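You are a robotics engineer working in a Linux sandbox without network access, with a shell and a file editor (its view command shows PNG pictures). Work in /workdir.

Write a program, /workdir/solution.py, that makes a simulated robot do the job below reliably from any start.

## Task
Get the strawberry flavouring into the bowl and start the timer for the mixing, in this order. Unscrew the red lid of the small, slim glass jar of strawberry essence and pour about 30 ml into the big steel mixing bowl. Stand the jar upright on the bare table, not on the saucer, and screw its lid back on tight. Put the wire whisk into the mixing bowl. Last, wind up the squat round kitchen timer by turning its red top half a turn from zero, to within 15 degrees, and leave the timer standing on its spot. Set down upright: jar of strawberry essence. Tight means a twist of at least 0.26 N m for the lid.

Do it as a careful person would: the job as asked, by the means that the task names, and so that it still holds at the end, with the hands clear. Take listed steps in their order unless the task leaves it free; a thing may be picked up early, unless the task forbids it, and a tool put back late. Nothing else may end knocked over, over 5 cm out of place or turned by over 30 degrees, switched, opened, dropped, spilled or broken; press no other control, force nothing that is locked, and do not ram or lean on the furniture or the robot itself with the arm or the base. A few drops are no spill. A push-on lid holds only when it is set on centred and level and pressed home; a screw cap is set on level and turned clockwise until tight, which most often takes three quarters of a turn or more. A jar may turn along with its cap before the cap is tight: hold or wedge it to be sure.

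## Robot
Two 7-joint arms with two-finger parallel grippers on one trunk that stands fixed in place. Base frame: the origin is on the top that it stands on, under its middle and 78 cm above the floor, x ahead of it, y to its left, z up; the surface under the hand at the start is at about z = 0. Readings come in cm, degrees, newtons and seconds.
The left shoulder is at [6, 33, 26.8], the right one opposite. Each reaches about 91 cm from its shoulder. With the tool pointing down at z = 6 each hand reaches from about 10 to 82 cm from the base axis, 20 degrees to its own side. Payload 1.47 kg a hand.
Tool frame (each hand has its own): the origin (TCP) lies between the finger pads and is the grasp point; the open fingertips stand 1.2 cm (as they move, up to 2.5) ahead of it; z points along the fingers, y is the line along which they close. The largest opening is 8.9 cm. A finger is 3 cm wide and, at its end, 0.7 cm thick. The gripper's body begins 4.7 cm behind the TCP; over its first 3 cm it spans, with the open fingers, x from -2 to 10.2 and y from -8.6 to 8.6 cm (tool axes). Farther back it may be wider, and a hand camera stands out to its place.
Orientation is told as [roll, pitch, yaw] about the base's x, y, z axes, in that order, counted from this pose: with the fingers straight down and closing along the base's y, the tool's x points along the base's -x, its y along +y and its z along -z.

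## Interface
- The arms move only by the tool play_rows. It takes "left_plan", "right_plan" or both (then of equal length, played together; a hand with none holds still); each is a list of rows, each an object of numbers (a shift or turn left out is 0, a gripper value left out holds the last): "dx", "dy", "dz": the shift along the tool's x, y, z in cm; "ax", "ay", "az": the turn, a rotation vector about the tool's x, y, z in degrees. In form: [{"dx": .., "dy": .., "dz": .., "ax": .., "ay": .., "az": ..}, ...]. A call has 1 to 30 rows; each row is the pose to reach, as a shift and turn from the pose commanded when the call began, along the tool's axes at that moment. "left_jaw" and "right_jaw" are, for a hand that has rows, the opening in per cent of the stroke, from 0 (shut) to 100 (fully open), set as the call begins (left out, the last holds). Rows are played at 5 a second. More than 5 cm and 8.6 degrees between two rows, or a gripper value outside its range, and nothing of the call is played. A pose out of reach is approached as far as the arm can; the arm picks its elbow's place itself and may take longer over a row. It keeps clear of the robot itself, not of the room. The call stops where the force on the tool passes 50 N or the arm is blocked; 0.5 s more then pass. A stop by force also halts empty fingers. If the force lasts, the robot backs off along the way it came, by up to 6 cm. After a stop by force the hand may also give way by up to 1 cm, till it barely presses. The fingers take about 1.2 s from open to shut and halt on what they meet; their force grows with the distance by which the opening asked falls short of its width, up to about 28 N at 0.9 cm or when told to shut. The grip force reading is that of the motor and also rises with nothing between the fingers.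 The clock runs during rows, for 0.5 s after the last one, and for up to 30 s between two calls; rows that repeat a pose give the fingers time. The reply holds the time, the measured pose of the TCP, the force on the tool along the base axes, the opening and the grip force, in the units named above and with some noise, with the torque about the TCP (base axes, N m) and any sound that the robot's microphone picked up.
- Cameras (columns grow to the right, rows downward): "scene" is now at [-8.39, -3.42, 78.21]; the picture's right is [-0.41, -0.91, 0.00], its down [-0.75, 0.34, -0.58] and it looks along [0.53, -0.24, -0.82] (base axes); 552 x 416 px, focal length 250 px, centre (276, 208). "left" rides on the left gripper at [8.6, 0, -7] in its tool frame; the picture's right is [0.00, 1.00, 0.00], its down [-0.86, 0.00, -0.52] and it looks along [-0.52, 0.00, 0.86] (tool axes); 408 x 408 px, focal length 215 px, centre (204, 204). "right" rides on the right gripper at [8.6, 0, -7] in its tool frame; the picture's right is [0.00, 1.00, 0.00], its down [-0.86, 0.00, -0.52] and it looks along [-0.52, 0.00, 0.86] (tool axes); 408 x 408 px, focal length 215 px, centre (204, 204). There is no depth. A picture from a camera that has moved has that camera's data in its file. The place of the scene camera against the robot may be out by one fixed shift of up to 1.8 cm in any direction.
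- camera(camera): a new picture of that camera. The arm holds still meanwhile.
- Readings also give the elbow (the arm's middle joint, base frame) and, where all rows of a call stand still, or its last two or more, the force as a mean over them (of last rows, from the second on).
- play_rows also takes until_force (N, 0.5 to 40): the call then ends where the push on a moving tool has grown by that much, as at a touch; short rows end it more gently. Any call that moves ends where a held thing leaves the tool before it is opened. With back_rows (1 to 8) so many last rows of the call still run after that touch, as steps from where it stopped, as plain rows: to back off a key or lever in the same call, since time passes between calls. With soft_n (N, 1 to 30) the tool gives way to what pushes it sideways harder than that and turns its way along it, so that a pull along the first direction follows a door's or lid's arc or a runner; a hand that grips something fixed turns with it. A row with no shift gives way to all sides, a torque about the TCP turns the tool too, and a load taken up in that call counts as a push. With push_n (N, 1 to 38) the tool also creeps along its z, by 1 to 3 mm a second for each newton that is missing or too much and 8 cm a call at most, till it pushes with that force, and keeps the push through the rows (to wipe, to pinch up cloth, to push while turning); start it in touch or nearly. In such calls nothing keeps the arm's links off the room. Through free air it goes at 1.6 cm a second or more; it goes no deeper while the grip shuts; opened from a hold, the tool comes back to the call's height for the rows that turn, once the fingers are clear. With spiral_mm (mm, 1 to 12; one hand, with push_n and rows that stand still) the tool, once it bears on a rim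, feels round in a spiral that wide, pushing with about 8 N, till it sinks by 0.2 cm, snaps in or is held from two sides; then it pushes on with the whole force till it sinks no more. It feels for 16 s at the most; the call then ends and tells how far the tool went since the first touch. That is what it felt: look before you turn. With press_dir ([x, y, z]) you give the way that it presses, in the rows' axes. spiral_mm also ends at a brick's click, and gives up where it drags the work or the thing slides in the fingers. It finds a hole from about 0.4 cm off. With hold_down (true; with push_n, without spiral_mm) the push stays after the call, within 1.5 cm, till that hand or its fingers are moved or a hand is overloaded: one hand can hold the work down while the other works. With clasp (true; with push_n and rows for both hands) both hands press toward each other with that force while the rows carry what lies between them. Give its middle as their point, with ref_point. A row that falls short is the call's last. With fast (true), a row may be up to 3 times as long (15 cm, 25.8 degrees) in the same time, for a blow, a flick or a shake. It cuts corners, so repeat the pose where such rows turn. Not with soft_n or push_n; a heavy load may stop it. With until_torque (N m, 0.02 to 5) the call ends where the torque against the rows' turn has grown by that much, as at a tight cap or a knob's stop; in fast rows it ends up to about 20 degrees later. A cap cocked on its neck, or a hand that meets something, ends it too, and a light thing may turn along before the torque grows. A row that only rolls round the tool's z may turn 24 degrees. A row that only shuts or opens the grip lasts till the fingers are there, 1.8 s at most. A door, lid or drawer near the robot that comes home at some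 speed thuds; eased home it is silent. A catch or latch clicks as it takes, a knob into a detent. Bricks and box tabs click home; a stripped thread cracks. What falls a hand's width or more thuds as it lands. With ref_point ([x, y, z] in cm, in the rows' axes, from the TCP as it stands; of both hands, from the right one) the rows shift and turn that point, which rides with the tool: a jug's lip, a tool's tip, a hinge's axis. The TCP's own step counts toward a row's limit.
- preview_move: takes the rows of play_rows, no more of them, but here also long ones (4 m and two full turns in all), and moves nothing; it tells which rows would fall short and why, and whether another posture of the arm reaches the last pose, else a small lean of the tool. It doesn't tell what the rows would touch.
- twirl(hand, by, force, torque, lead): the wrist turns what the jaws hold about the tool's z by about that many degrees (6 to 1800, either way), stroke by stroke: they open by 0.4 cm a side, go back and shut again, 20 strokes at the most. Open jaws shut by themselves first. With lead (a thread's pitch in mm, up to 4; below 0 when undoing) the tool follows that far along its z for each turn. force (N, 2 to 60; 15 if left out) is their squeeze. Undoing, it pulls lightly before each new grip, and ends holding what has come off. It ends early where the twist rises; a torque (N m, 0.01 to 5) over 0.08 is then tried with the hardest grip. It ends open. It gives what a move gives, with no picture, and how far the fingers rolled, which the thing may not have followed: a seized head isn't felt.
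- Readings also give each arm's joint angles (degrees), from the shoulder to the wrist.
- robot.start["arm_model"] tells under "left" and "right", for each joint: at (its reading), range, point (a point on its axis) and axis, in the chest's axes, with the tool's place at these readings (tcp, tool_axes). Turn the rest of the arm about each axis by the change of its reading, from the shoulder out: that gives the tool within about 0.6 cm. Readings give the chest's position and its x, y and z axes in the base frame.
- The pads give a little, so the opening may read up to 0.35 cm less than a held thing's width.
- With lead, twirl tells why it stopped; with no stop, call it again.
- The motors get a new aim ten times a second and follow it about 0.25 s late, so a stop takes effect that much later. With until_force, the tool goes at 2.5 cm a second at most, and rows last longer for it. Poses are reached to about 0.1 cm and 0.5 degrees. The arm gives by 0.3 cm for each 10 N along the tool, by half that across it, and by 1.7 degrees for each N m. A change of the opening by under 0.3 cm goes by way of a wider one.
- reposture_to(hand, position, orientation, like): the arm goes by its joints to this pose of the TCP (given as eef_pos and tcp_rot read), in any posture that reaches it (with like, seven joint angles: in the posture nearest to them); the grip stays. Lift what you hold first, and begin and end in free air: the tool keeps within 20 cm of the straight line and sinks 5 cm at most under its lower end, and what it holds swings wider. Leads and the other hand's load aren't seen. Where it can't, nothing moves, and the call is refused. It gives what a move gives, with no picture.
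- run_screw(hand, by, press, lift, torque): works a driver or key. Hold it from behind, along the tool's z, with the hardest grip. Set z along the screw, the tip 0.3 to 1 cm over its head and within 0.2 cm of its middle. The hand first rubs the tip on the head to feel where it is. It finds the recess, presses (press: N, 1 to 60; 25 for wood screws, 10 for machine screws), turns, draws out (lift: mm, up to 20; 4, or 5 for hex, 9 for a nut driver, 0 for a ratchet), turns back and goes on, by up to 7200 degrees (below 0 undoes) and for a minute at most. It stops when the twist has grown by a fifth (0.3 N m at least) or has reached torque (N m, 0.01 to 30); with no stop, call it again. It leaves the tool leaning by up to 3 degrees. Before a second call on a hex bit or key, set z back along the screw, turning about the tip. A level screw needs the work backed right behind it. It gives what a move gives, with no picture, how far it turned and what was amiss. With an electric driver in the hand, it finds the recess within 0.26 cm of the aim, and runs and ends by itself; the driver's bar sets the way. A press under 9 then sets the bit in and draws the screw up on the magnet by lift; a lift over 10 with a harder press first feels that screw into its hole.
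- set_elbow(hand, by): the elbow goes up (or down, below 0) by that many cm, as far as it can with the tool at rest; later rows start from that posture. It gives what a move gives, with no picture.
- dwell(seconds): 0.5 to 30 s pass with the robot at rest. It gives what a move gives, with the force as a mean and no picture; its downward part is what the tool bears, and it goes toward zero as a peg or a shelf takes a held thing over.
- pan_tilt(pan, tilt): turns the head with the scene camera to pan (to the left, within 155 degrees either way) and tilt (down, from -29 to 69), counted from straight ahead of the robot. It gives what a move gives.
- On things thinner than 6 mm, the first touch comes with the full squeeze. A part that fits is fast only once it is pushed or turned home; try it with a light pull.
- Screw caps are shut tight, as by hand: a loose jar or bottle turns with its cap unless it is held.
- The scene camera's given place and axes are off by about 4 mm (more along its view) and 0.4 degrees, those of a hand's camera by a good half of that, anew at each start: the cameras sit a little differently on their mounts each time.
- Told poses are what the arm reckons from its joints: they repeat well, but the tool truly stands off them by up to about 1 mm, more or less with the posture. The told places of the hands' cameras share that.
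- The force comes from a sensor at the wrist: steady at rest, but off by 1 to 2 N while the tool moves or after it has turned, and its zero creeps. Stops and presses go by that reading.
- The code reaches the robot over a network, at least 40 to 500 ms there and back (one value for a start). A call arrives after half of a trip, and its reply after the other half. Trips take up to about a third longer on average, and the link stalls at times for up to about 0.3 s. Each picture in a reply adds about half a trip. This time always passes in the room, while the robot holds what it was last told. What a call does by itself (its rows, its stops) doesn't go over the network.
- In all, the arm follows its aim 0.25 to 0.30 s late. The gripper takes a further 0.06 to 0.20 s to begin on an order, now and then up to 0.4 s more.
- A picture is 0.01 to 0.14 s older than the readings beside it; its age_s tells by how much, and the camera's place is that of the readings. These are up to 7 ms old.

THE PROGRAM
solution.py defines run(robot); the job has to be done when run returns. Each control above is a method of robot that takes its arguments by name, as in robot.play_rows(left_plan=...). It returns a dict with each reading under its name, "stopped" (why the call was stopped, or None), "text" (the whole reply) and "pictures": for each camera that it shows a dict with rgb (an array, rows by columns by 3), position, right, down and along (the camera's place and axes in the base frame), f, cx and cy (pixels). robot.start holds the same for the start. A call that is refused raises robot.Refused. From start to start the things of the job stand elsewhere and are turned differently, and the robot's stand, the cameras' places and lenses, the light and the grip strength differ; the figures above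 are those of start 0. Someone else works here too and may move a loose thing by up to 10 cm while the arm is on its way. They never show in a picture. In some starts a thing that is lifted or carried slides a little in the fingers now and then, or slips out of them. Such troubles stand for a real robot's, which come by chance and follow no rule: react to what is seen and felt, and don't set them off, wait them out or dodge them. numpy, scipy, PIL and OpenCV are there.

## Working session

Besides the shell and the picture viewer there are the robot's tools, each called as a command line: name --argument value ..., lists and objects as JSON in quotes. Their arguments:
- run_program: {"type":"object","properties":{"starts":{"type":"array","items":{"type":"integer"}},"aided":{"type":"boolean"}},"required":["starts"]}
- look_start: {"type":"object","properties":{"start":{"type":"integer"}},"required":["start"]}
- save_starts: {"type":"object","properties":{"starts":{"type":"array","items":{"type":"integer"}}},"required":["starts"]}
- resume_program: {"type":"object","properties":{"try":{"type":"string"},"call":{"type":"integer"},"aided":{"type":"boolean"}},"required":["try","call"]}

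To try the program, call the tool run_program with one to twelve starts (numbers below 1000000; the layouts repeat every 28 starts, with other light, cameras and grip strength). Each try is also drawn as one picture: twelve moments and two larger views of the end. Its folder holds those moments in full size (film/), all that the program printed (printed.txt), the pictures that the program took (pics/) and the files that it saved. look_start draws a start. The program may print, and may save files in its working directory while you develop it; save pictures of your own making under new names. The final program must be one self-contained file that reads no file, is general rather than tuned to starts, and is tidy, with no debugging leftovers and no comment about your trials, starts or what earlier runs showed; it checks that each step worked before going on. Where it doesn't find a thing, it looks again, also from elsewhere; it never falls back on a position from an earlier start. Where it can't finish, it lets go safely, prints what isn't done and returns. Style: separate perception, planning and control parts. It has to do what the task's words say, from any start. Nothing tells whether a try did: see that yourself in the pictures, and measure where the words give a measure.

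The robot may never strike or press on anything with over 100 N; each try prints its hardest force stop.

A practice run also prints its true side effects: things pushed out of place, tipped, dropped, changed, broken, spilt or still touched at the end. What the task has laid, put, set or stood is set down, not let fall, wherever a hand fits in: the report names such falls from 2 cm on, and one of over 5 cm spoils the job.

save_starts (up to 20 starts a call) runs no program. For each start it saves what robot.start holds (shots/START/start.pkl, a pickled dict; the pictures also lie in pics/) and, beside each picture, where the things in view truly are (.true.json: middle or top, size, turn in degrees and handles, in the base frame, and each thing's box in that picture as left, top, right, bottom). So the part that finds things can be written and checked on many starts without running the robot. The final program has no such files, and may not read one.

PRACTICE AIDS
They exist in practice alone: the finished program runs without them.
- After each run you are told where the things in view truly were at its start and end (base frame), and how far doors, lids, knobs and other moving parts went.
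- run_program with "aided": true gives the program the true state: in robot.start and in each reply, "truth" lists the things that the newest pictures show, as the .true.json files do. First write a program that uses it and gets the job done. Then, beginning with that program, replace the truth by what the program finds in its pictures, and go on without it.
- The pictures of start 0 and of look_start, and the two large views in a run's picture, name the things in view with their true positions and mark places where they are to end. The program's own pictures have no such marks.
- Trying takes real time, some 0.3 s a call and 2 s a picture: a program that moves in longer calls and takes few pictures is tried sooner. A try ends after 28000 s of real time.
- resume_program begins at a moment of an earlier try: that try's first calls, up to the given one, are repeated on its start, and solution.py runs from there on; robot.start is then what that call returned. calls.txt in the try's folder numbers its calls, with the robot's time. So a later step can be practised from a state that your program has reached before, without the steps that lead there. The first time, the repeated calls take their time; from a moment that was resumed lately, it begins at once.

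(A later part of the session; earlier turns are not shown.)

run_program --starts '[146,147,148,149,150,151,152,153,154,155,156,157]'

```text
start 146: the program ran to its end; ended at 431 s after 214 calls; force stops 0; side effects: none; picture: runs/028_start146/film.png
truly, at the start (base frame, cm): jar of strawberry essence middle [35.0, -21.7, 5.6], turned -90.0 degrees; steel mixing bowl middle [69.4, -16.3, 6.3], turned 77.0 degrees; work table top [37.0, 25.0, 0.0], turned -90.0 degrees; whisk middle [60.0, 13.6, 2.7], turned 0.0 degrees; dial middle [18.8, -9.3, 4.8], turned to 0.0 degrees (shut 0.0, open 355.0); lid middle [35.0, -21.7, 10.1], turned -90.0 degrees; sieve middle [41.6, 26.9, 2.7], turned -146.0 degrees; glass plate middle [46.2, 28.7, 1.1], turned -90.0 degrees; rose middle [44.8, -36.2, 4.0], turned -90.0 degrees; saucer middle [35.0, -21.7, 1.0], turned -90.0 degrees; kitchen timer middle [18.8, -9.3, 1.7], turned -58.0 degrees; leafy cutting middle [44.9, -39.3, 4.3], turned -90.0 degrees
truly, at the end (base frame, cm): jar of strawberry essence middle [32.1, -2.5, 5.0], turned -86.0 degrees; steel mixing bowl middle [69.4, -16.3, 6.3], turned 77.0 degrees; dial middle [18.5, -9.3, 4.8], turned to 177.2 degrees (shut 0.0, open 355.0); lid middle [32.1, -2.5, 9.5], turned -131.0 degrees; rose middle [44.8, -36.2, 4.0], turned -90.0 degrees; leafy cutting middle [44.9, -39.3, 4.3], turned -90.0 degrees; kitchen timer middle [18.5, -9.3, 1.7], turned -63.0 degrees; small glass middle [45.0, -37.0, 2.3], turned -90.0 degrees; saucer middle [35.0, -21.7, 1.0], turned -90.0 degrees
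truly, parts that move: dial turns from 0 (shut) to 355 (open) degrees: 0 at the start, 0 to 177.8 on the way, 177.2 at the end

start 147: the program ran to its end; ended at 469 s after 231 calls; force stops 0; side effects: none; picture: runs/028_start147/film.png
truly, at the start (base frame, cm): jar of strawberry essence middle [30.0, -27.0, 5.6], turned -90.0 degrees; steel mixing bowl middle [65.5, -25.3, 6.3], turned -91.0 degrees; work table top [32.0, 20.0, 0.0], turned -90.0 degrees; whisk middle [55.0, 8.2, 2.7], turned 0.0 degrees; dial middle [9.6, -7.4, 4.8], turned to 0.0 degrees (shut 0.0, open 355.0); lid middle [30.0, -27.0, 10.1], turned -90.0 degrees; rose middle [39.8, -41.2, 4.0], turned -90.0 degrees; leafy cutting middle [39.9, -44.3, 4.3], turned -90.0 degrees; saucer middle [30.0, -27.0, 1.0], turned -90.0 degrees; small glass middle [40.0, -42.0, 2.3], turned -90.0 degrees; lid middle [70.5, 14.0, 26.8], turned -90.0 degrees; sieve middle [36.6, 21.5, 2.7], turned -146.0 degrees; glass plate middle [41.2, 23.3, 1.1], turned -90.0 degrees
truly, at the end (base frame, cm): jar of strawberry essence middle [27.9, -8.3, 5.0], turned -86.0 degrees; steel mixing bowl middle [65.6, -25.3, 6.3], turned -91.0 degrees; work table top [32.0, 20.0, 0.0], turned -90.0 degrees; whisk middle [60.3, -26.8, 9.8], turned 5.0 degrees; dial middle [9.6, -7.5, 4.8], turned to 179.6 degrees (shut 0.0, open 355.0); lid middle [27.9, -8.3, 9.5], turned -99.0 degrees; rose middle [39.8, -41.2, 4.0], turned -90.0 degrees; kitchen timer middle [9.6, -7.5, 1.7], turned -133.0 degrees; leafy cutting middle [39.9, -44.3, 4.3], turned -90.0 degrees; small glass middle [40.0, -42.0, 2.3], turned -90.0 degrees; saucer middle [30.0, -27.0, 1.0], turned -90.0 degrees
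truly, parts that move: dial turns from 0 (shut) to 355 (open) degrees: 0 at the start, 0 to 180.3 on the way, 179.6 at the end

start 148: the program ran to its end; ended at 427 s after 225 calls; force stops 0; side effects: none; picture: runs/028_start148/film.png
truly, at the start (base frame, cm): jar of strawberry essence middle [28.5, -23.0, 5.6], turned -90.0 degrees; steel mixing bowl middle [57.2, -18.1, 6.3], turned 88.0 degrees; work table top [27.0, 20.0, 0.0], turned -90.0 degrees; whisk middle [53.4, 12.2, 2.7], turned 0.0 degrees; dial middle [27.4, 1.6, 4.8], turned to 0.0 degrees (shut 0.0, open 355.0); lid middle [28.5, -23.0, 10.1], turned -90.0 degrees; lid middle [69.0, 18.0, 26.8], turned -90.0 degrees; kitchen timer middle [27.4, 1.6, 1.7], turned -114.0 degrees; sieve middle [35.1, 25.6, 2.7], turned -146.0 degrees; rose middle [34.8, -41.2, 4.0], turned -90.0 degrees; sunflower oil bottle middle [69.0, 18.0, 13.7], turned -90.0 degrees; glass plate middle [39.7, 27.4, 1.1], turned -90.0 degrees; saucer middle [28.5, -23.0, 1.0], turned -90.0 degrees; leafy cutting middle [34.9, -44.3, 4.3], turned -90.0 degrees
truly, at the end (base frame, cm): jar of strawberry essence middle [34.9, -11.6, 5.0], turned -91.0 degrees; steel mixing bowl middle [57.2, -18.1, 6.3], turned 88.0 degrees; work table top [27.0, 20.0, 0.0], turned -90.0 degrees; whisk middle [52.3, -20.0, 9.9], turned 15.0 degrees; dial middle [27.3, 1.7, 4.8], turned to 181.1 degrees (shut 0.0, open 355.0); lid middle [34.9, -11.6, 9.5], turned -39.0 degrees; rose middle [34.8, -41.2, 4.0], turned -90.0 degrees; kitchen timer middle [27.3, 1.7, 1.7], turned -116.0 degrees; leafy cutting middle [34.9, -44.3, 4.3], turned -90.0 degrees; small glass middle [35.0, -42.0, 2.3], turned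 -90.0 degrees; saucer middle [28.5, -23.0, 1.0], turned -90.0 degrees; sieve middle [35.1, 25.6, 2.7], turned -146.0 degrees; glass plate middle [39.7, 27.4, 1.1], turned -90.0 degrees
truly, parts that move: dial turns from 0 (shut) to 355 (open) degrees: 0 at the start, 0 to 181.7 on the way, 181.1 at the end

start 149: the program ran to its end; ended at 461 s after 237 calls; force stops 0; side effects: none; picture: runs/028_start149/film.png
truly, at the start (base frame, cm): jar of strawberry essence middle [27.6, -23.0, 5.6], turned -90.0 degrees; steel mixing bowl middle [53.5, -18.5, 6.3], turned -176.0 degrees; work table top [27.0, 20.0, 0.0], turned -90.0 degrees; whisk middle [52.6, 12.2, 2.7], turned 0.0 degrees; dial middle [10.1, -17.2, 4.8], turned to 0.0 degrees (shut 0.0, open 355.0); lid middle [27.6, -23.0, 10.1], turned -90.0 degrees; lid middle [68.1, 18.0, 26.8], turned -90.0 degrees; rose middle [34.8, -41.2, 4.0], turned -90.0 degrees; leafy cutting middle [34.9, -44.3, 4.3], turned -90.0 degrees; saucer middle [27.6, -23.0, 1.0], turned -90.0 degrees
truly, at the end (base frame, cm): jar of strawberry essence middle [24.5, -7.0, 5.0], turned -89.0 degrees; steel mixing bowl middle [53.5, -18.5, 6.3], turned -176.0 degrees; work table top [27.0, 20.0, 0.0], turned -90.0 degrees; whisk middle [48.4, -17.1, 9.9], turned -9.0 degrees; dial middle [10.2, -17.3, 4.8], turned to 178.2 degrees (shut 0.0, open 355.0); lid middle [24.5, -7.0, 9.5], turned -147.0 degrees; kitchen timer middle [10.2, -17.3, 1.7], turned 7.0 degrees; rose middle [34.8, -41.2, 4.0], turned -90.0 degrees; leafy cutting middle [34.9, -44.3, 4.3], turned -90.0 degrees; small glass middle [35.0, -42.0, 2.3], turned -90.0 degrees; saucer middle [27.6, -23.0, 1.0], turned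 -90.0 degrees
truly, parts that move: dial turns from 0 (shut) to 355 (open) degrees: 0 at the start, 0 to 178.7 on the way, 178.2 at the end

start 150: the program ran to its end; ended at 90 s after 46 calls; force stops 0; side effects: none; picture: runs/028_start150/film.png
truly, at the start (base frame, cm): jar of strawberry essence middle [35.0, -22.5, 5.6], turned -90.0 degrees; steel mixing bowl middle [59.0, -14.5, 6.3], turned -90.0 degrees; work table top [37.0, 25.0, 0.0], turned -90.0 degrees; whisk middle [60.0, 12.7, 2.7], turned 0.0 degrees; dial middle [35.6, -2.8, 4.8], turned to 0.0 degrees (shut 0.0, open 355.0); lid middle [35.0, -22.5, 10.1], turned -90.0 degrees; saucer middle [35.0, -22.5, 1.0], turned -90.0 degrees; rose middle [44.8, -36.2, 4.0], turned -90.0 degrees; leafy cutting middle [44.9, -39.3, 4.3], turned -90.0 degrees; kitchen timer middle [35.6, -2.8, 1.7], turned 11.0 degrees; small glass middle [45.0, -37.0, 2.3], turned -90.0 degrees; lid middle [75.5, 18.5, 26.8], turned -90.0 degrees
truly, at the end (base frame, cm): jar of strawberry essence middle [17.0, 5.0, 5.0], turned -91.0 degrees; steel mixing bowl middle [59.0, -14.5, 6.3], turned -90.0 degrees; dial middle [35.6, -2.8, 4.8], turned to 0.0 degrees (shut 0.0, open 355.0); lid middle [17.0, 5.0, 9.5], turned -91.0 degrees; rose middle [44.8, -36.2, 4.0], turned -90.0 degrees; leafy cutting middle [44.9, -39.3, 4.3], turned -90.0 degrees; small glass middle [45.0, -37.0, 2.3], turned -90.0 degrees; kitchen timer middle [35.6, -2.8, 1.7], turned 11.0 degrees; saucer middle [35.0, -22.5, 1.0], turned -90.0 degrees
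truly, parts that move: dial turns from 0 (shut) to 355 (open) degrees: 0 at the start, 0 to 0 on the way, 0 at the end
Stopped: no room to turn the lid. Not done: unscrew the lid; pour the essence; stand the jar; screw the lid on; put the whisk into the bowl; wind the timer.

start 151: the program ran to its end; ended at 397 s after 205 calls; force stops 0; side effects: none; picture: runs/028_start151/film.png
truly, at the start (base frame, cm): jar of strawberry essence middle [25.6, -23.0, 5.6], turned -90.0 degrees; steel mixing bowl middle [58.6, -21.4, 6.3], turned -76.0 degrees; work table top [32.0, 20.0, 0.0], turned -90.0 degrees; whisk middle [50.5, 12.2, 2.7], turned 0.0 degrees; dial middle [21.7, 0.7, 4.8], turned to 0.0 degrees (shut 0.0, open 355.0); lid middle [66.1, 18.0, 26.8], turned -90.0 degrees; sunflower oil bottle middle [66.1, 18.0, 13.7], turned -90.0 degrees; lid middle [25.6, -23.0, 10.1], turned -90.0 degrees; dish of oil middle [62.6, 5.0, 2.3], turned -90.0 degrees; lid middle [67.1, 30.0, 9.5], turned -100.0 degrees; salt jar middle [67.1, 30.0, 5.0], turned -100.0 degrees; lid middle [64.6, 38.0, 9.5], turned -85.0 degrees; saucer middle [25.6, -23.0, 1.0], turned -90.0 degrees; rose middle [39.8, -41.2, 4.0], turned -90.0 degrees; sieve middle [32.2, 25.6, 2.7], turned -146.0 degrees; leafy cutting middle [39.9, -44.3, 4.3], turned -90.0 degrees
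truly, at the end (base frame, cm): jar of strawberry essence middle [38.2, -12.5, 5.0], turned -95.0 degrees; steel mixing bowl middle [58.6, -21.4, 6.3], turned -76.0 degrees; work table top [32.0, 20.0, 0.0], turned -90.0 degrees; whisk middle [53.4, -22.5, 9.8], turned 12.0 degrees; dial middle [21.7, 0.7, 4.8], turned to 181.1 degrees (shut 0.0, open 355.0); lid middle [38.2, -12.5, 9.5], turned -78.0 degrees; kitchen timer middle [21.7, 0.7, 1.7], turned -112.0 degrees; lid middle [66.1, 18.0, 26.8], turned -90.0 degrees; sieve middle [32.2, 25.6, 2.7], turned -146.0 degrees; lid middle [64.6, 38.0, 9.5], turned -85.0 degrees; glass plate middle [36.8, 27.4, 1.1], turned -90.0 degrees; lid middle [67.1, 30.0, 9.5], turned -100.0 degrees; spoon middle [35.6, 51.5, 0.9], turned 6.0 degrees; pastry brush middle [55.6, 42.0, 0.6], turned -90.0 degrees; saucer middle [25.6, -23.0, 1.0], turned -90.0 degrees; baking powder jar middle [64.6, 38.0, 5.0], turned -85.0 degrees
truly, parts that move: dial turns from 0 (shut) to 355 (open) degrees: 0 at the start, 0 to 181.6 on the way, 181.1 at the end

start 152: the program ran to its end; ended at 137 s after 65 calls; force stops 0; side effects: none; picture: runs/028_start152/film.png
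truly, at the start (base frame, cm): jar of strawberry essence middle [30.0, -27.4, 5.6], turned -90.0 degrees; steel mixing bowl middle [54.1, -21.6, 6.3], turned -87.0 degrees; work table top [32.0, 20.0, 0.0], turned -90.0 degrees; whisk middle [55.0, 7.8, 2.7], turned 0.0 degrees; dial middle [24.3, -9.4, 4.8], turned to 0.0 degrees (shut 0.0, open 355.0); lid middle [30.0, -27.4, 10.1], turned -90.0 degrees; rose middle [39.8, -41.2, 4.0], turned -90.0 degrees; leafy cutting middle [39.9, -44.3, 4.3], turned -90.0 degrees; lid middle [70.5, 13.6, 26.8], turned -90.0 degrees; saucer middle [30.0, -27.4, 1.0], turned -90.0 degrees; small glass middle [40.0, -42.0, 2.3], turned -90.0 degrees; kitchen timer middle [24.3, -9.4, 1.7], turned 53.0 degrees
truly, at the end (base frame, cm): jar of strawberry essence middle [14.1, -1.3, 5.0], turned -46.0 degrees; steel mixing bowl middle [54.1, -21.6, 6.3], turned -87.0 degrees; work table top [32.0, 20.0, 0.0], turned -90.0 degrees; whisk middle [55.0, 7.8, 2.7], turned 0.0 degrees; dial middle [24.3, -9.4, 4.8], turned to 0.0 degrees (shut 0.0, open 355.0); lid middle [14.1, -1.3, 9.5], turned -46.0 degrees; kitchen timer middle [24.3, -9.4, 1.7], turned 53.0 degrees; sieve middle [36.6, 21.1, 2.7], turned -146.0 degrees; saucer middle [30.0, -27.4, 1.0], turned -90.0 degrees; glass plate middle [41.2, 22.9, 1.1], turned -90.0 degrees; spoon middle [40.0, 47.1, 0.9], turned 6.0 degrees; lid middle [70.5, 13.6, 26.8], turned -90.0 degrees; lid middle [69.0, 33.6, 9.5], turned -85.0 degrees; teaspoon middle [43.0, 54.1, 0.7], turned -6.0 degrees; pastry brush middle [60.0, 37.6, 0.6], turned -90.0 degrees; egg middle [22.5, 54.2, 3.1], turned -87.0 degrees
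truly, parts that move: dial turns from 0 (shut) to 355 (open) degrees: 0 at the start, 0 to 0 on the way, 0 at the end
Stopped: the right hand did not get to its place (16.7 cm and 0 degrees short). Not done: unscrew the lid; pour the essence; stand the jar; screw the lid on; put the whisk into the bowl; wind the timer.

start 153: the program ran to its end; ended at 424 s after 208 calls; force stops 0; side effects: none; picture: runs/028_start153/film.png
truly, at the start (base frame, cm): jar of strawberry essence middle [38.5, -23.0, 5.6], turned -90.0 degrees; steel mixing bowl middle [68.0, -21.2, 6.3], turned 0.0 degrees; work table top [37.0, 20.0, 0.0], turned -90.0 degrees; whisk middle [63.4, 12.2, 2.7], turned 0.0 degrees; dial middle [26.4, -0.4, 4.8], turned to 0.0 degrees (shut 0.0, open 355.0); lid middle [38.5, -23.0, 10.1], turned -90.0 degrees; kitchen timer middle [26.4, -0.4, 1.7], turned -94.0 degrees; saucer middle [38.5, -23.0, 1.0], turned -90.0 degrees; rose middle [44.8, -41.2, 4.0], turned -90.0 degrees; leafy cutting middle [44.9, -44.3, 4.3], turned -90.0 degrees
truly, at the end (base frame, cm): jar of strawberry essence middle [47.0, -13.0, 5.0], turned -91.0 degrees; steel mixing bowl middle [68.1, -21.2, 6.3], turned 0.0 degrees; work table top [37.0, 20.0, 0.0], turned -90.0 degrees; whisk middle [62.9, -22.1, 9.9], turned 10.0 degrees; dial middle [26.3, -0.6, 4.8], turned to 181.9 degrees (shut 0.0, open 355.0); kitchen timer middle [26.3, -0.6, 1.7], turned -94.0 degrees; lid middle [47.0, -13.0, 9.5], turned -30.0 degrees; sieve middle [45.1, 25.6, 2.7], turned -146.0 degrees; glass plate middle [49.7, 27.4, 1.1], turned -90.0 degrees; spoon middle [48.5, 51.5, 0.9], turned 6.0 degrees; egg middle [31.0, 58.6, 3.1], turned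 -87.0 degrees; saucer middle [38.5, -23.0, 1.0], turned -90.0 degrees; measuring cup middle [30.4, 63.7, 2.9], turned 106.0 degrees; lid middle [79.0, 18.0, 26.8], turned -90.0 degrees; teaspoon middle [51.5, 58.5, 0.7], turned -6.0 degrees
truly, parts that move: dial turns from 0 (shut) to 355 (open) degrees: 0 at the start, 0 to 182.3 on the way, 181.9 at the end

start 154: the program ran to its end; ended at 524 s after 219 calls; force stops 0; side effects: none; picture: runs/028_start154/film.png
truly, at the start (base frame, cm): jar of strawberry essence middle [30.0, -25.9, 5.6], turned -90.0 degrees; steel mixing bowl middle [54.0, -17.9, 6.3], turned -90.0 degrees; work table top [32.0, 20.0, 0.0], turned -90.0 degrees; whisk middle [55.0, 9.3, 2.7], turned 0.0 degrees; dial middle [35.4, -6.0, 4.8], turned to 0.0 degrees (shut 0.0, open 355.0); lid middle [30.0, -25.9, 10.1], turned -90.0 degrees; lid middle [70.5, 15.1, 26.8], turned -90.0 degrees; rose middle [39.8, -41.2, 4.0], turned -90.0 degrees; kitchen timer middle [35.4, -6.0, 1.7], turned -162.0 degrees; saucer middle [30.0, -25.9, 1.0], turned -90.0 degrees; leafy cutting middle [39.9, -44.3, 4.3], turned -90.0 degrees
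truly, at the end (base frame, cm): jar of strawberry essence middle [13.9, -2.6, 5.0], turned -88.0 degrees; steel mixing bowl middle [54.1, -17.9, 6.3], turned -90.0 degrees; work table top [32.0, 20.0, 0.0], turned -90.0 degrees; whisk middle [49.2, -19.7, 9.8], turned 16.0 degrees; dial middle [35.3, -6.2, 4.8], turned to 178.1 degrees (shut 0.0, open 355.0); kitchen timer middle [35.3, -6.2, 1.7], turned -164.0 degrees; lid middle [13.9, -2.6, 9.5], turned -143.0 degrees; sieve middle [36.6, 22.7, 2.7], turned -146.0 degrees; glass plate middle [41.2, 24.5, 1.1], turned -90.0 degrees; spoon middle [40.0, 48.6, 0.9], turned 6.0 degrees; lid middle [70.5, 15.1, 26.8], turned -90.0 degrees; saucer middle [30.0, -25.9, 1.0], turned -90.0 degrees; lid middle [69.0, 35.1, 9.5], turned -85.0 degrees; teaspoon middle [43.0, 55.6, 0.7], turned -6.0 degrees; pastry brush middle [60.0, 39.1, 0.6], turned -90.0 degrees; lid middle [71.5, 27.1, 9.5], turned -100.0 degrees
truly, parts that move: dial turns from 0 (shut) to 355 (open) degrees: 0 at the start, 0 to 179.1 on the way, 178.1 at the end

start 155: the program ran to its end; ended at 487 s after 227 calls; force stops 0; side effects: none; picture: runs/028_start155/film.png
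truly, at the start (base frame, cm): jar of strawberry essence middle [30.0, -27.6, 5.6], turned -90.0 degrees; steel mixing bowl middle [55.4, -21.4, 6.3], turned -173.0 degrees; work table top [32.0, 20.0, 0.0], turned -90.0 degrees; whisk middle [55.0, 7.7, 2.7], turned 0.0 degrees; dial middle [21.1, -6.2, 4.8], turned to 0.0 degrees (shut 0.0, open 355.0); lid middle [30.0, -27.6, 10.1], turned -90.0 degrees; rose middle [39.8, -41.2, 4.0], turned -90.0 degrees; leafy cutting middle [39.9, -44.3, 4.3], turned -90.0 degrees; saucer middle [30.0, -27.6, 1.0], turned -90.0 degrees; small glass middle [40.0, -42.0, 2.3], turned -90.0 degrees; lid middle [70.5, 13.4, 26.8], turned -90.0 degrees; kitchen timer middle [21.1, -6.2, 1.7], turned -17.0 degrees
truly, at the end (base frame, cm): jar of strawberry essence middle [33.6, -14.5, 5.0], turned -90.0 degrees; steel mixing bowl middle [55.5, -21.4, 6.3], turned -172.0 degrees; work table top [32.0, 20.0, 0.0], turned -90.0 degrees; whisk middle [50.7, -23.3, 10.0], turned 12.0 degrees; dial middle [21.3, -6.3, 4.8], turned to 178.6 degrees (shut 0.0, open 355.0); lid middle [33.6, -14.5, 9.5], turned -75.0 degrees; rose middle [39.8, -41.2, 4.0], turned -90.0 degrees; kitchen timer middle [21.3, -6.3, 1.7], turned -20.0 degrees; leafy cutting middle [39.9, -44.3, 4.3], turned -90.0 degrees; small glass middle [40.0, -42.0, 2.3], turned -90.0 degrees; saucer middle [30.0, -27.6, 1.0], turned -90.0 degrees
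truly, parts that move: dial turns from 0 (shut) to 355 (open) degrees: 0 at the start, 0 to 179.2 on the way, 178.6 at the end

start 156: the program ran to its end; ended at 501 s after 237 calls; force stops 0; side effects: none; picture: runs/028_start156/film.png
truly, at the start (base frame, cm): jar of strawberry essence middle [30.0, -26.6, 5.6], turned -90.0 degrees; steel mixing bowl middle [54.0, -18.6, 6.3], turned -90.0 degrees; work table top [32.0, 20.0, 0.0], turned -90.0 degrees; whisk middle [55.0, 8.6, 2.7], turned 0.0 degrees; dial middle [35.4, -12.7, 4.8], turned to 0.0 degrees (shut 0.0, open 355.0); lid middle [30.0, -26.6, 10.1], turned -90.0 degrees; lid middle [70.5, 14.4, 26.8], turned -90.0 degrees; rose middle [39.8, -41.2, 4.0], turned -90.0 degrees; leafy cutting middle [39.9, -44.3, 4.3], turned -90.0 degrees; sieve middle [36.6, 22.0, 2.7], turned -146.0 degrees; kitchen timer middle [35.4, -12.7, 1.7], turned -177.0 degrees; saucer middle [30.0, -26.6, 1.0], turned -90.0 degrees; glass plate middle [41.2, 23.8, 1.1], turned -90.0 degrees; small glass middle [40.0, -42.0, 2.3], turned -90.0 degrees; sunflower oil bottle middle [70.5, 14.4, 13.7], turned -90.0 degrees; dish of oil middle [67.0, 1.4, 2.3], turned -90.0 degrees
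truly, at the end (base frame, cm): jar of strawberry essence middle [18.6, -4.0, 5.0], turned -89.0 degrees; steel mixing bowl middle [54.0, -18.6, 6.3], turned -90.0 degrees; work table top [32.0, 20.0, 0.0], turned -90.0 degrees; whisk middle [50.5, -22.7, 9.8], turned 40.0 degrees; dial middle [35.4, -12.9, 4.8], turned to 179.1 degrees (shut 0.0, open 355.0); lid middle [18.6, -4.0, 9.5], turned -109.0 degrees; kitchen timer middle [35.4, -12.9, 1.7], turned -179.0 degrees; saucer middle [30.0, -26.6, 1.0], turned -90.0 degrees; sieve middle [36.7, 22.0, 2.7], turned -145.0 degrees; spoon middle [40.0, 47.9, 0.9], turned 6.0 degrees; glass plate middle [41.2, 23.9, 1.1], turned -90.0 degrees; lid middle [70.5, 14.4, 26.8], turned -90.0 degrees; lid middle [69.0, 34.4, 9.5], turned -85.0 degrees; rose middle [39.8, -41.2, 4.0], turned -90.0 degrees; teaspoon middle [43.0, 54.9, 0.7], turned -6.0 degrees; pastry brush middle [60.0, 38.4, 0.6], turned -90.0 degrees
truly, parts that move: dial turns from 0 (shut) to 355 (open) degrees: 0 at the start, 0 to 180.1 on the way, 179.1 at the end

start 157: the program ran to its end; ended at 404 s after 207 calls; force stops 0; side effects: none; picture: runs/028_start157/film.png
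truly, at the start (base frame, cm): jar of strawberry essence middle [27.3, -23.0, 5.6], turned -90.0 degrees; steel mixing bowl middle [63.5, -17.7, 6.3], turned 101.0 degrees; work table top [32.0, 20.0, 0.0], turned -90.0 degrees; whisk middle [52.3, 12.2, 2.7], turned 0.0 degrees; dial middle [26.9, -3.5, 4.8], turned to 0.0 degrees (shut 0.0, open 355.0); lid middle [27.3, -23.0, 10.1], turned -90.0 degrees; saucer middle [27.3, -23.0, 1.0], turned -90.0 degrees; rose middle [39.8, -41.2, 4.0], turned -90.0 degrees; kitchen timer middle [26.9, -3.5, 1.7], turned -172.0 degrees; lid middle [67.8, 18.0, 26.8], turned -90.0 degrees; leafy cutting middle [39.9, -44.3, 4.3], turned -90.0 degrees; small glass middle [40.0, -42.0, 2.3], turned -90.0 degrees
truly, at the end (base frame, cm): jar of strawberry essence middle [39.5, -16.0, 5.0], turned -86.0 degrees; steel mixing bowl middle [63.5, -17.7, 6.3], turned 101.0 degrees; work table top [32.0, 20.0, 0.0], turned -90.0 degrees; whisk middle [58.4, -19.4, 9.8], turned 13.0 degrees; dial middle [26.8, -3.5, 4.8], turned to 180.1 degrees (shut 0.0, open 355.0); lid middle [39.5, -16.0, 9.5], turned -29.0 degrees; kitchen timer middle [26.8, -3.5, 1.7], turned -174.0 degrees; lid middle [67.8, 18.0, 26.8], turned -90.0 degrees; sieve middle [34.0, 25.6, 2.7], turned -146.0 degrees; glass plate middle [38.6, 27.4, 1.1], turned -90.0 degrees; lid middle [66.3, 38.0, 9.5], turned -85.0 degrees; saucer middle [27.3, -23.0, 1.0], turned -90.0 degrees; spoon middle [37.3, 51.5, 0.9], turned 6.0 degrees; lid middle [68.8, 30.0, 9.5], turned -100.0 degrees; pastry brush middle [57.3, 42.0, 0.6], turned -90.0 degrees; baking powder jar middle [66.3, 38.0, 5.0], turned -85.0 degrees
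truly, parts that move: dial turns from 0 (shut) to 355 (open) degrees: 0 at the start, 0 to 182.2 on the way, 180.1 at the end
```

```bash
cd /workdir; sed -n '/STEP unscrew/,$p' runs/028_start150/log.txt | grep -v "fit top" | cut -c1-185 | tail -36
```

```text
  . centred jar [ 34.96 -22.4   11.  ] [ 0.43 -0.08  0.  ]
21 38.6 play  R [34.85,-22.38,14.69] [0.1,-0.2,155.3] w6.19 g0.0 F[0.1,0.3,-0.7] M[-0.05,0.01,0.01] q[2,-27,18,156,10,51,36]
22 pic right
  . residual 0.07
23 41.1 play {'until_force': 6} R [34.89,-22.44,11.73] [0.1,-0.1,155.3] w6.19 g0.1 F[-0.03,0.18,0.09] M[-0.02,0.0,0.0] q[2,-23,19,158,10,44,37]
24 pic right
25 pic scene
  . rim 7.50 [ 35.6  -22.05   2.  ] 0.45 0.20
  . red top 5.30 [35.75 -2.5   5.3 ] 0.71
  . rim 12.90 [ 59.2 -14.6  12.5] 0.36 0.17
  . roll [17.   5.  11.3] 75 371.34 1.34
  . hold [17.  5.  0.] -170 0 75.00 3.07
26 44.2 play {'right_jaw': 0.0} R [34.89,-22.44,11.74] [0.1,-0.1,155.3] w3.92 g27.2 F[-0.13,0.09,0.25] M[-0.02,-0.03,-0.01] q[2,-23,19,158,10,44,37]
27 51.0 play  R [20.7,-0.87,12.55] [0.1,-0.2,155.3] w3.92 g26.7 F[-0.1,-0.1,-1.9] M[0.03,-0.02,0.0] q[17,-20,49,149,20,47,74]
28 53.3 play  R [16.89,4.94,12.53] [0.1,-0.1,155.3] w3.92 g27.4 F[0.0,0.0,-1.9] M[0.02,-0.01,0.0] q[14,-10,60,141,13,45,89]
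29 55.8 play {'until_force': 3.0} R [16.86,4.94,11.16] [0.1,-0.2,155.3] w3.92 g26.8 F[0.0,0.0,-2.0] M[-0.01,0.01,0.01] q[13,-7,61,142,10,42,91]
    STOP stopped in row 9 (right hand): the force on the tool changed by as much as was asked; the commanded pose now lies on the row's line, as far along as t
30 57.1 play {'right_jaw': 69.82} R [16.86,4.95,11.17] [0.1,-0.1,155.3] w6.19 g0.1 F[-0.02,-0.03,-0.45] M[-0.02,0.01,-0.01] q[13,-7,61,142,10,42,91]
31 58.6 play  R [16.92,4.93,20.98] [0.0,-0.2,155.2] w6.19 g0.0 F[-0.1,0.3,0.1] M[-0.06,-0.02,-0.01] q[19,-21,51,133,19,62,83]
32 60.1 play  R [16.94,4.99,33.98] [0.0,-0.1,155.2] w6.19 g0.0 F[0.0,0.2,0.0] M[-0.04,-0.01,0.0] q[19,-24,44,115,17,84,83]
33 62.8 repo  R [39.71,-36.76,37.19] [0.2,-0.2,-179.1] w6.19 g0.0 F[-0.1,0.2,0.3] M[-0.04,-0.01,0.0] q[76,-53,-46,115,-37,105,33]
34 67.1 repo  L [20.72,5.65,34.01] [0.3,77.9,10.1] w8.88 g0.0 F[0.1,0.1,0.0] M[0.0,0.0,0.0] q[33,5,-6,116,46,125,-141]
35 71.1 play {'until_force': 15, 'left_jaw': 81.08} L [20.7,5.69,26.15] [0.4,78.0,10.7] w7.2 g0.0 F[-0.1,-0.2,-0.1] M[0.0,0.0,-0.01] q[33,11,-5,121,43,116,-150]
36 73.0 play  L [20.68,5.63,14.15] [0.3,78.0,10.6] w7.2 g0.1 F[0.0,-0.1,0.0] M[0.01,0.01,-0.01] q[33,25,-3,123,41,104,-160]
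37 pic left
38 77.7 play {'until_force': 8} L [20.71,5.68,5.17] [0.3,78.0,10.6] w7.2 g0.0 F[0.1,0.0,0.2] M[0.01,-0.01,0.01] q[34,39,-4,119,41,96,-167]
39 pic left
40 80.3 play {'until_force': 8} L [17.79,5.14,5.12] [0.3,78.0,10.6] w7.2 g0.0 F[-0.01,-0.12,-0.06] M[0.0,-0.01,-0.01] q[36,36,-3,124,43,93,-168]
41 82.6 play {'left_jaw': 0.0} L [17.78,5.07,5.15] [0.2,78.0,10.4] w4.2 g27.0 F[0.04,-0.13,0.15] M[0.0,0.01,-0.03] q[36,36,-3,124,43,93,-168]
  . TROUBLE no room to turn the lid
42 84.1 play {'right_jaw': 100.0} R [39.71,-36.77,37.16] [0.2,-0.1,-179.2] w8.88 g0.1 F[-0.03,0.12,-0.09] M[-0.03,0.0,-0.01] q[76,-53,-46,115,-37,105,33]
43 85.2 play {'until_force': 3.0} L [17.78,5.07,5.15] [0.1,78.0,10.4] w4.2 g27.3 F[0.1,0.2,0.5] M[-0.02,-0.01,0.02] q[36,36,-2,124,43,93,-168]
    STOP stopped in row 2 (left hand): the force on the tool changed by as much as was asked; the commanded pose now lies on the row's line, as far along as th
44 86.7 play {'left_jaw': 81.08} L [17.78,5.07,5.14] [0.2,78.0,10.4] w7.25 g0.1 F[0.11,0.08,0.07] M[0.0,0.01,0.01] q[36,36,-2,124,43,93,-168]
45 88.6 play  L [17.73,5.12,20.96] [0.3,77.8,10.6] w7.25 g0.1 F[-0.1,0.1,0.2] M[0.0,-0.04,0.02] q[33,12,-1,128,43,108,-154]
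46 90.1 play  L [17.77,5.12,34.02] [0.3,77.7,10.6] w7.25 g0.1 F[0.3,-0.1,0.4] M[0.02,-0.06,-0.03] q[31,0,-1,122,48,122,-140]
```

```bash
cd /workdir; sed -n '/STEP unscrew/,$p' runs/028_start152/log.txt | grep -v "fit top" | cut -c1-175 | sed -n '14,200p'
```

```text
23 43.1 play {'until_force': 6} R [29.96,-27.48,11.75] [0.3,0.1,148.3] w6.2 g0.1 F[0.16,0.04,-0.04] M[0.0,-0.02,0.0] q[-9,-41,25,168,20,51,30]
24 pic right
25 pic scene
  . rim 7.50 [ 30.1  -27.45   2.  ] 0.40 0.29
  . red top 5.30 [23.75 -9.5   5.3 ] 0.71
  . rim 12.90 [ 52.8 -22.2  12.5] 0.43 0.15
  . roll [35.  -1.  11.3] 35 370.31 1.42
  . roll [35.  -2.5 11.3] 35 368.94 1.36
  . roll [33.5 -1.  11.3] 45 366.82 1.03
  . roll [35.  -4.  11.3] 35 367.49 1.29
  . hold [33.5 -1.   0. ] -150 15 45.00 0.93
26 49.5 play {'right_jaw': 0.0} R [29.98,-27.47,11.76] [0.3,0.1,148.3] w3.88 g27.4 F[0.19,0.26,0.17] M[-0.06,0.05,0.0] q[-9,-41,25,168,20,51,30]
27 52.9 play  R [31.11,-18.69,14.48] [0.2,0.2,148.3] w0.0 g21.4 F[-0.1,-0.2,0.2] M[0.03,0.0,0.0] q[-4,-36,34,158,23,55,43]
    STOP stopped in row 14 (right hand): the held thing left the tool; the commanded pose is now the measured one
28 54.7 play {'right_jaw': 57.43} R [31.11,-18.7,14.47] [0.3,0.2,148.3] w5.08 g0.1 F[0.06,0.06,0.03] M[-0.04,0.0,0.0] q[-4,-36,35,158,23,55,43]
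  . LOST the right hand lost what it held
29 56.1 play  R [31.08,-18.68,21.04] [0.2,0.2,148.3] w5.08 g0.0 F[-0.3,0.0,-0.1] M[-0.01,-0.05,-0.01] q[-4,-41,30,151,20,68,43]
30 57.6 play  R [31.17,-18.65,33.96] [0.2,0.2,148.3] w5.08 g0.0 F[0.2,-0.1,-0.3] M[0.0,0.03,-0.01] q[-6,-41,24,130,15,89,44]
31 60.2 repo  R [39.81,-36.79,37.2] [0.2,-0.3,-179.2] w5.08 g0.0 F[0.0,0.1,0.2] M[-0.02,-0.01,0.0] q[77,-53,-46,115,-37,105,33]
32 64.5 repo  L [22.0,20.03,37.96] [0.0,-0.2,0.1] w8.88 g0.1 F[0.2,0.0,0.0] M[0.0,0.04,0.0] q[40,-51,0,132,0,100,-140]
33 65.7 play {'left_jaw': 100.0} L [22.0,20.03,38.07] [0.2,0.3,-0.4] w8.88 g0.0 F[-0.2,-0.2,0.2] M[0.02,-0.03,0.0] q[40,-51,-1,131,0,100,-140]
34 70.0 repo  R [21.92,-20.0,37.97] [0.0,0.1,-0.1] w5.08 g0.1 F[-0.7,-0.1,0.5] M[-0.01,-0.11,-0.04] q[40,-51,0,131,0,100,-140]
35 71.1 play {'right_jaw': 100.0} R [22.11,-19.96,37.97] [0.0,0.1,-0.1] w8.88 g0.0 F[-0.3,-0.1,0.5] M[0.01,-0.06,-0.04] q[40,-51,-1,131,0,100,-140]
36 pic left
37 pic right
38 pic scene
39 76.2 repo  L [52.03,13.99,38.03] [0.3,8.1,170.0] w8.88 g0.0 F[0.2,1.1,0.3] M[-0.17,0.0,-0.04] q[22,-2,2,97,-2,78,13]
40 77.4 play {'left_jaw': 100.0} L [52.0,14.03,37.91] [-0.4,7.7,169.9] w8.88 g0.1 F[0.1,0.6,0.1] M[-0.09,0.0,-0.03] q[22,-2,2,96,-2,78,14]
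41 81.2 repo  R [54.05,-18.07,37.97] [-0.2,7.9,-170.0] w8.88 g0.0 F[-0.1,0.1,-0.1] M[-0.02,-0.03,0.0] q[17,-1,0,95,-1,78,8]
42 82.4 play {'right_jaw': 100.0} R [53.95,-17.88,38.06] [-0.2,8.0,-169.8] w8.88 g0.2 F[0.0,0.0,-0.2] M[0.0,-0.01,0.0] q[17,-1,0,95,-1,78,8]
43 pic left
44 pic right
  . lying [ 28.78 -30.01   2.55] 264 0.57
  . lying fit [ 28.89 -29.93   2.55] 262
  . raise right 12.00 (array([14., -1.,  0.]), -60)
45 89.8 repo  L [39.71,36.76,37.14] [-0.3,-0.1,179.2] w8.88 g0.1 F[0.8,0.8,0.2] M[-0.12,0.08,-0.02] q[76,-53,-46,115,-37,105,33]
46 92.4 repo  R [28.86,-29.9,34.0] [0.0,-12.1,81.7] w8.88 g0.1 F[0.0,0.1,0.4] M[-0.04,0.0,-0.01] q[-6,-51,1,139,12,91,93]
47 98.6 play {'until_force': 15, 'right_jaw': 100.0} R [28.9,-29.95,20.94] [0.1,-12.1,82.4] w8.88 g0.0 F[0.0,-0.3,-0.3] M[0.05,-0.01,0.0] q[-7,-53,2,161,15,72,88]
48 pic right
  . lying [ 29.49 -30.01   3.  ] -98.00 0.55
  . lying fit [ 29.47 -30.11   3.  ] -100.00
49 101.4 play {'right_jaw': 72.07} R [29.44,-30.12,9.8] [0.0,-11.8,80.2] w6.4 g0.1 F[0.27,-0.11,-0.23] M[-0.06,0.01,0.0] q[-5,-39,4,174,20,45,84]
50 105.4 play {'until_force': 5} R [29.51,-30.16,3.73] [0.0,-11.8,80.2] w6.4 g0.1 F[-0.1,-0.2,0.1] M[0.03,-0.02,-0.01] q[2,-22,2,176,29,25,76]
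  . lying grasp [ 0.03 -0.08 -0.05]
51 107.4 play {'right_jaw': 0.0} R [29.5,-30.16,3.73] [0.0,-11.7,80.2] w4.16 g27.2 F[-0.08,0.0,0.25] M[-0.01,0.06,0.01] q[2,-22,2,176,29,25,76]
52 109.4 play  R [29.51,-30.15,9.83] [0.0,-11.7,80.2] w4.16 g26.8 F[0.0,0.2,-2.0] M[-0.03,0.01,-0.01] q[-4,-39,3,174,19,45,85]
53 111.0 play  R [29.46,-30.09,21.04] [0.0,-11.7,80.2] w4.16 g27.7 F[0.2,0.1,-1.9] M[-0.03,0.02,0.0] q[-7,-52,3,161,15,71,90]
54 112.5 play  R [29.45,-30.09,34.01] [0.0,-11.7,80.2] w4.16 g27.5 F[0.0,-0.1,-1.9] M[0.01,0.01,-0.01] q[-7,-50,1,139,12,90,94]
55 115.5 repo  R [13.6,-0.31,34.01] [0.1,77.9,120.1] w4.12 g26.6 F[0.1,0.0,-2.0] M[0.01,0.0,0.01] q[98,23,0,90,-34,139,148]
56 119.6 play {'until_force': 15} R [13.63,-0.38,26.18] [0.3,77.9,120.3] w4.12 g26.0 F[0.0,0.1,-1.8] M[0.02,0.02,-0.01] q[97,28,0,96,-29,130,155]
57 122.4 play  R [13.61,-0.36,11.17] [0.3,78.1,120.3] w4.12 g26.4 F[-0.06,-0.02,-2.22] M[0.02,0.02,0.02] q[96,42,0,98,-26,114,164]
58 128.9 play {'until_force': 3.0} R [13.61,-0.38,5.82] [0.2,78.1,120.2] w4.12 g26.6 F[-0.2,-0.4,0.3] M[0.02,0.0,0.04] q[96,50,0,96,-25,110,166]
    STOP stopped in row 29 (right hand): the force on the tool changed by as much as was asked; the commanded pose now lies on the row's line, as far along as 
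  . stood [ 0.   -0.06  0.65]
59 130.4 play {'right_jaw': 81.08} R [13.61,-0.38,5.81] [0.2,78.1,120.2] w7.2 g0.1 F[-0.12,-0.06,0.04] M[0.0,-0.01,0.04] q[96,50,0,96,-25,110,166]
60 132.0 play  R [12.44,1.69,5.81] [0.2,78.1,120.2] w7.2 g0.0 F[-0.1,-0.2,0.0] M[0.02,-0.01,0.03] q[97,53,0,89,-24,113,165]
    TEXT ['right hand out of reach, approached as far as the arm can: row 4 (row 4: the arm would meet the other arm; short by 0.7 cm and 0.0 degrees)']
61 133.1 play  R [12.5,1.73,9.48] [0.1,78.0,120.2] w7.2 g0.0 F[-0.1,0.0,0.1] M[0.02,0.0,0.01] q[97,48,0,91,-25,116,164]
    TEXT ['right hand out of reach, approached as far as the arm can: row 2 (row 2: the arm would meet the other arm; short by 2.2 cm and 0.0 degrees)']
  . TROUBLE the right hand did not get to its place (16.7 cm and 0 degrees short)
62 134.5 play {'right_jaw': 100.0} R [12.5,1.72,9.45] [0.2,78.1,120.2] w8.88 g0.0 F[-0.23,0.04,-0.17] M[0.0,-0.01,0.02] q[97,48,0,91,-25,116,164]
63 135.4 play  R [12.5,1.72,9.45] [0.2,78.1,120.2] w8.88 g0.1 F[-0.1,-0.1,-0.1] M[-0.01,-0.01,0.02] q[97,48,0,91,-25,116,164]
    TEXT ['right hand out of reach, approached as far as the arm can: row 1 (row 1: the arm would meet the other arm; short by 2.9 cm and 0.0 degrees)']
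64 136.4 play  R [12.5,1.72,9.45] [0.2,78.1,120.2] w8.88 g0.1 F[-0.1,0.1,0.1] M[0.02,0.0,0.0] q[97,48,0,91,-25,116,164]
    TEXT ['right hand out of reach, approached as far as the arm can: row 1 (row 1: the arm would meet the other arm; short by 2.9 cm and 0.0 degrees)']
65 137.3 play {'left_jaw': 100.0} L [39.7,36.74,37.19] [-0.4,-0.1,179.2] w8.88 g0.0 F[0.77,0.61,0.12] M[-0.08,0.09,-0.02] q[76,-53,-46,115,-37,105,33]
```

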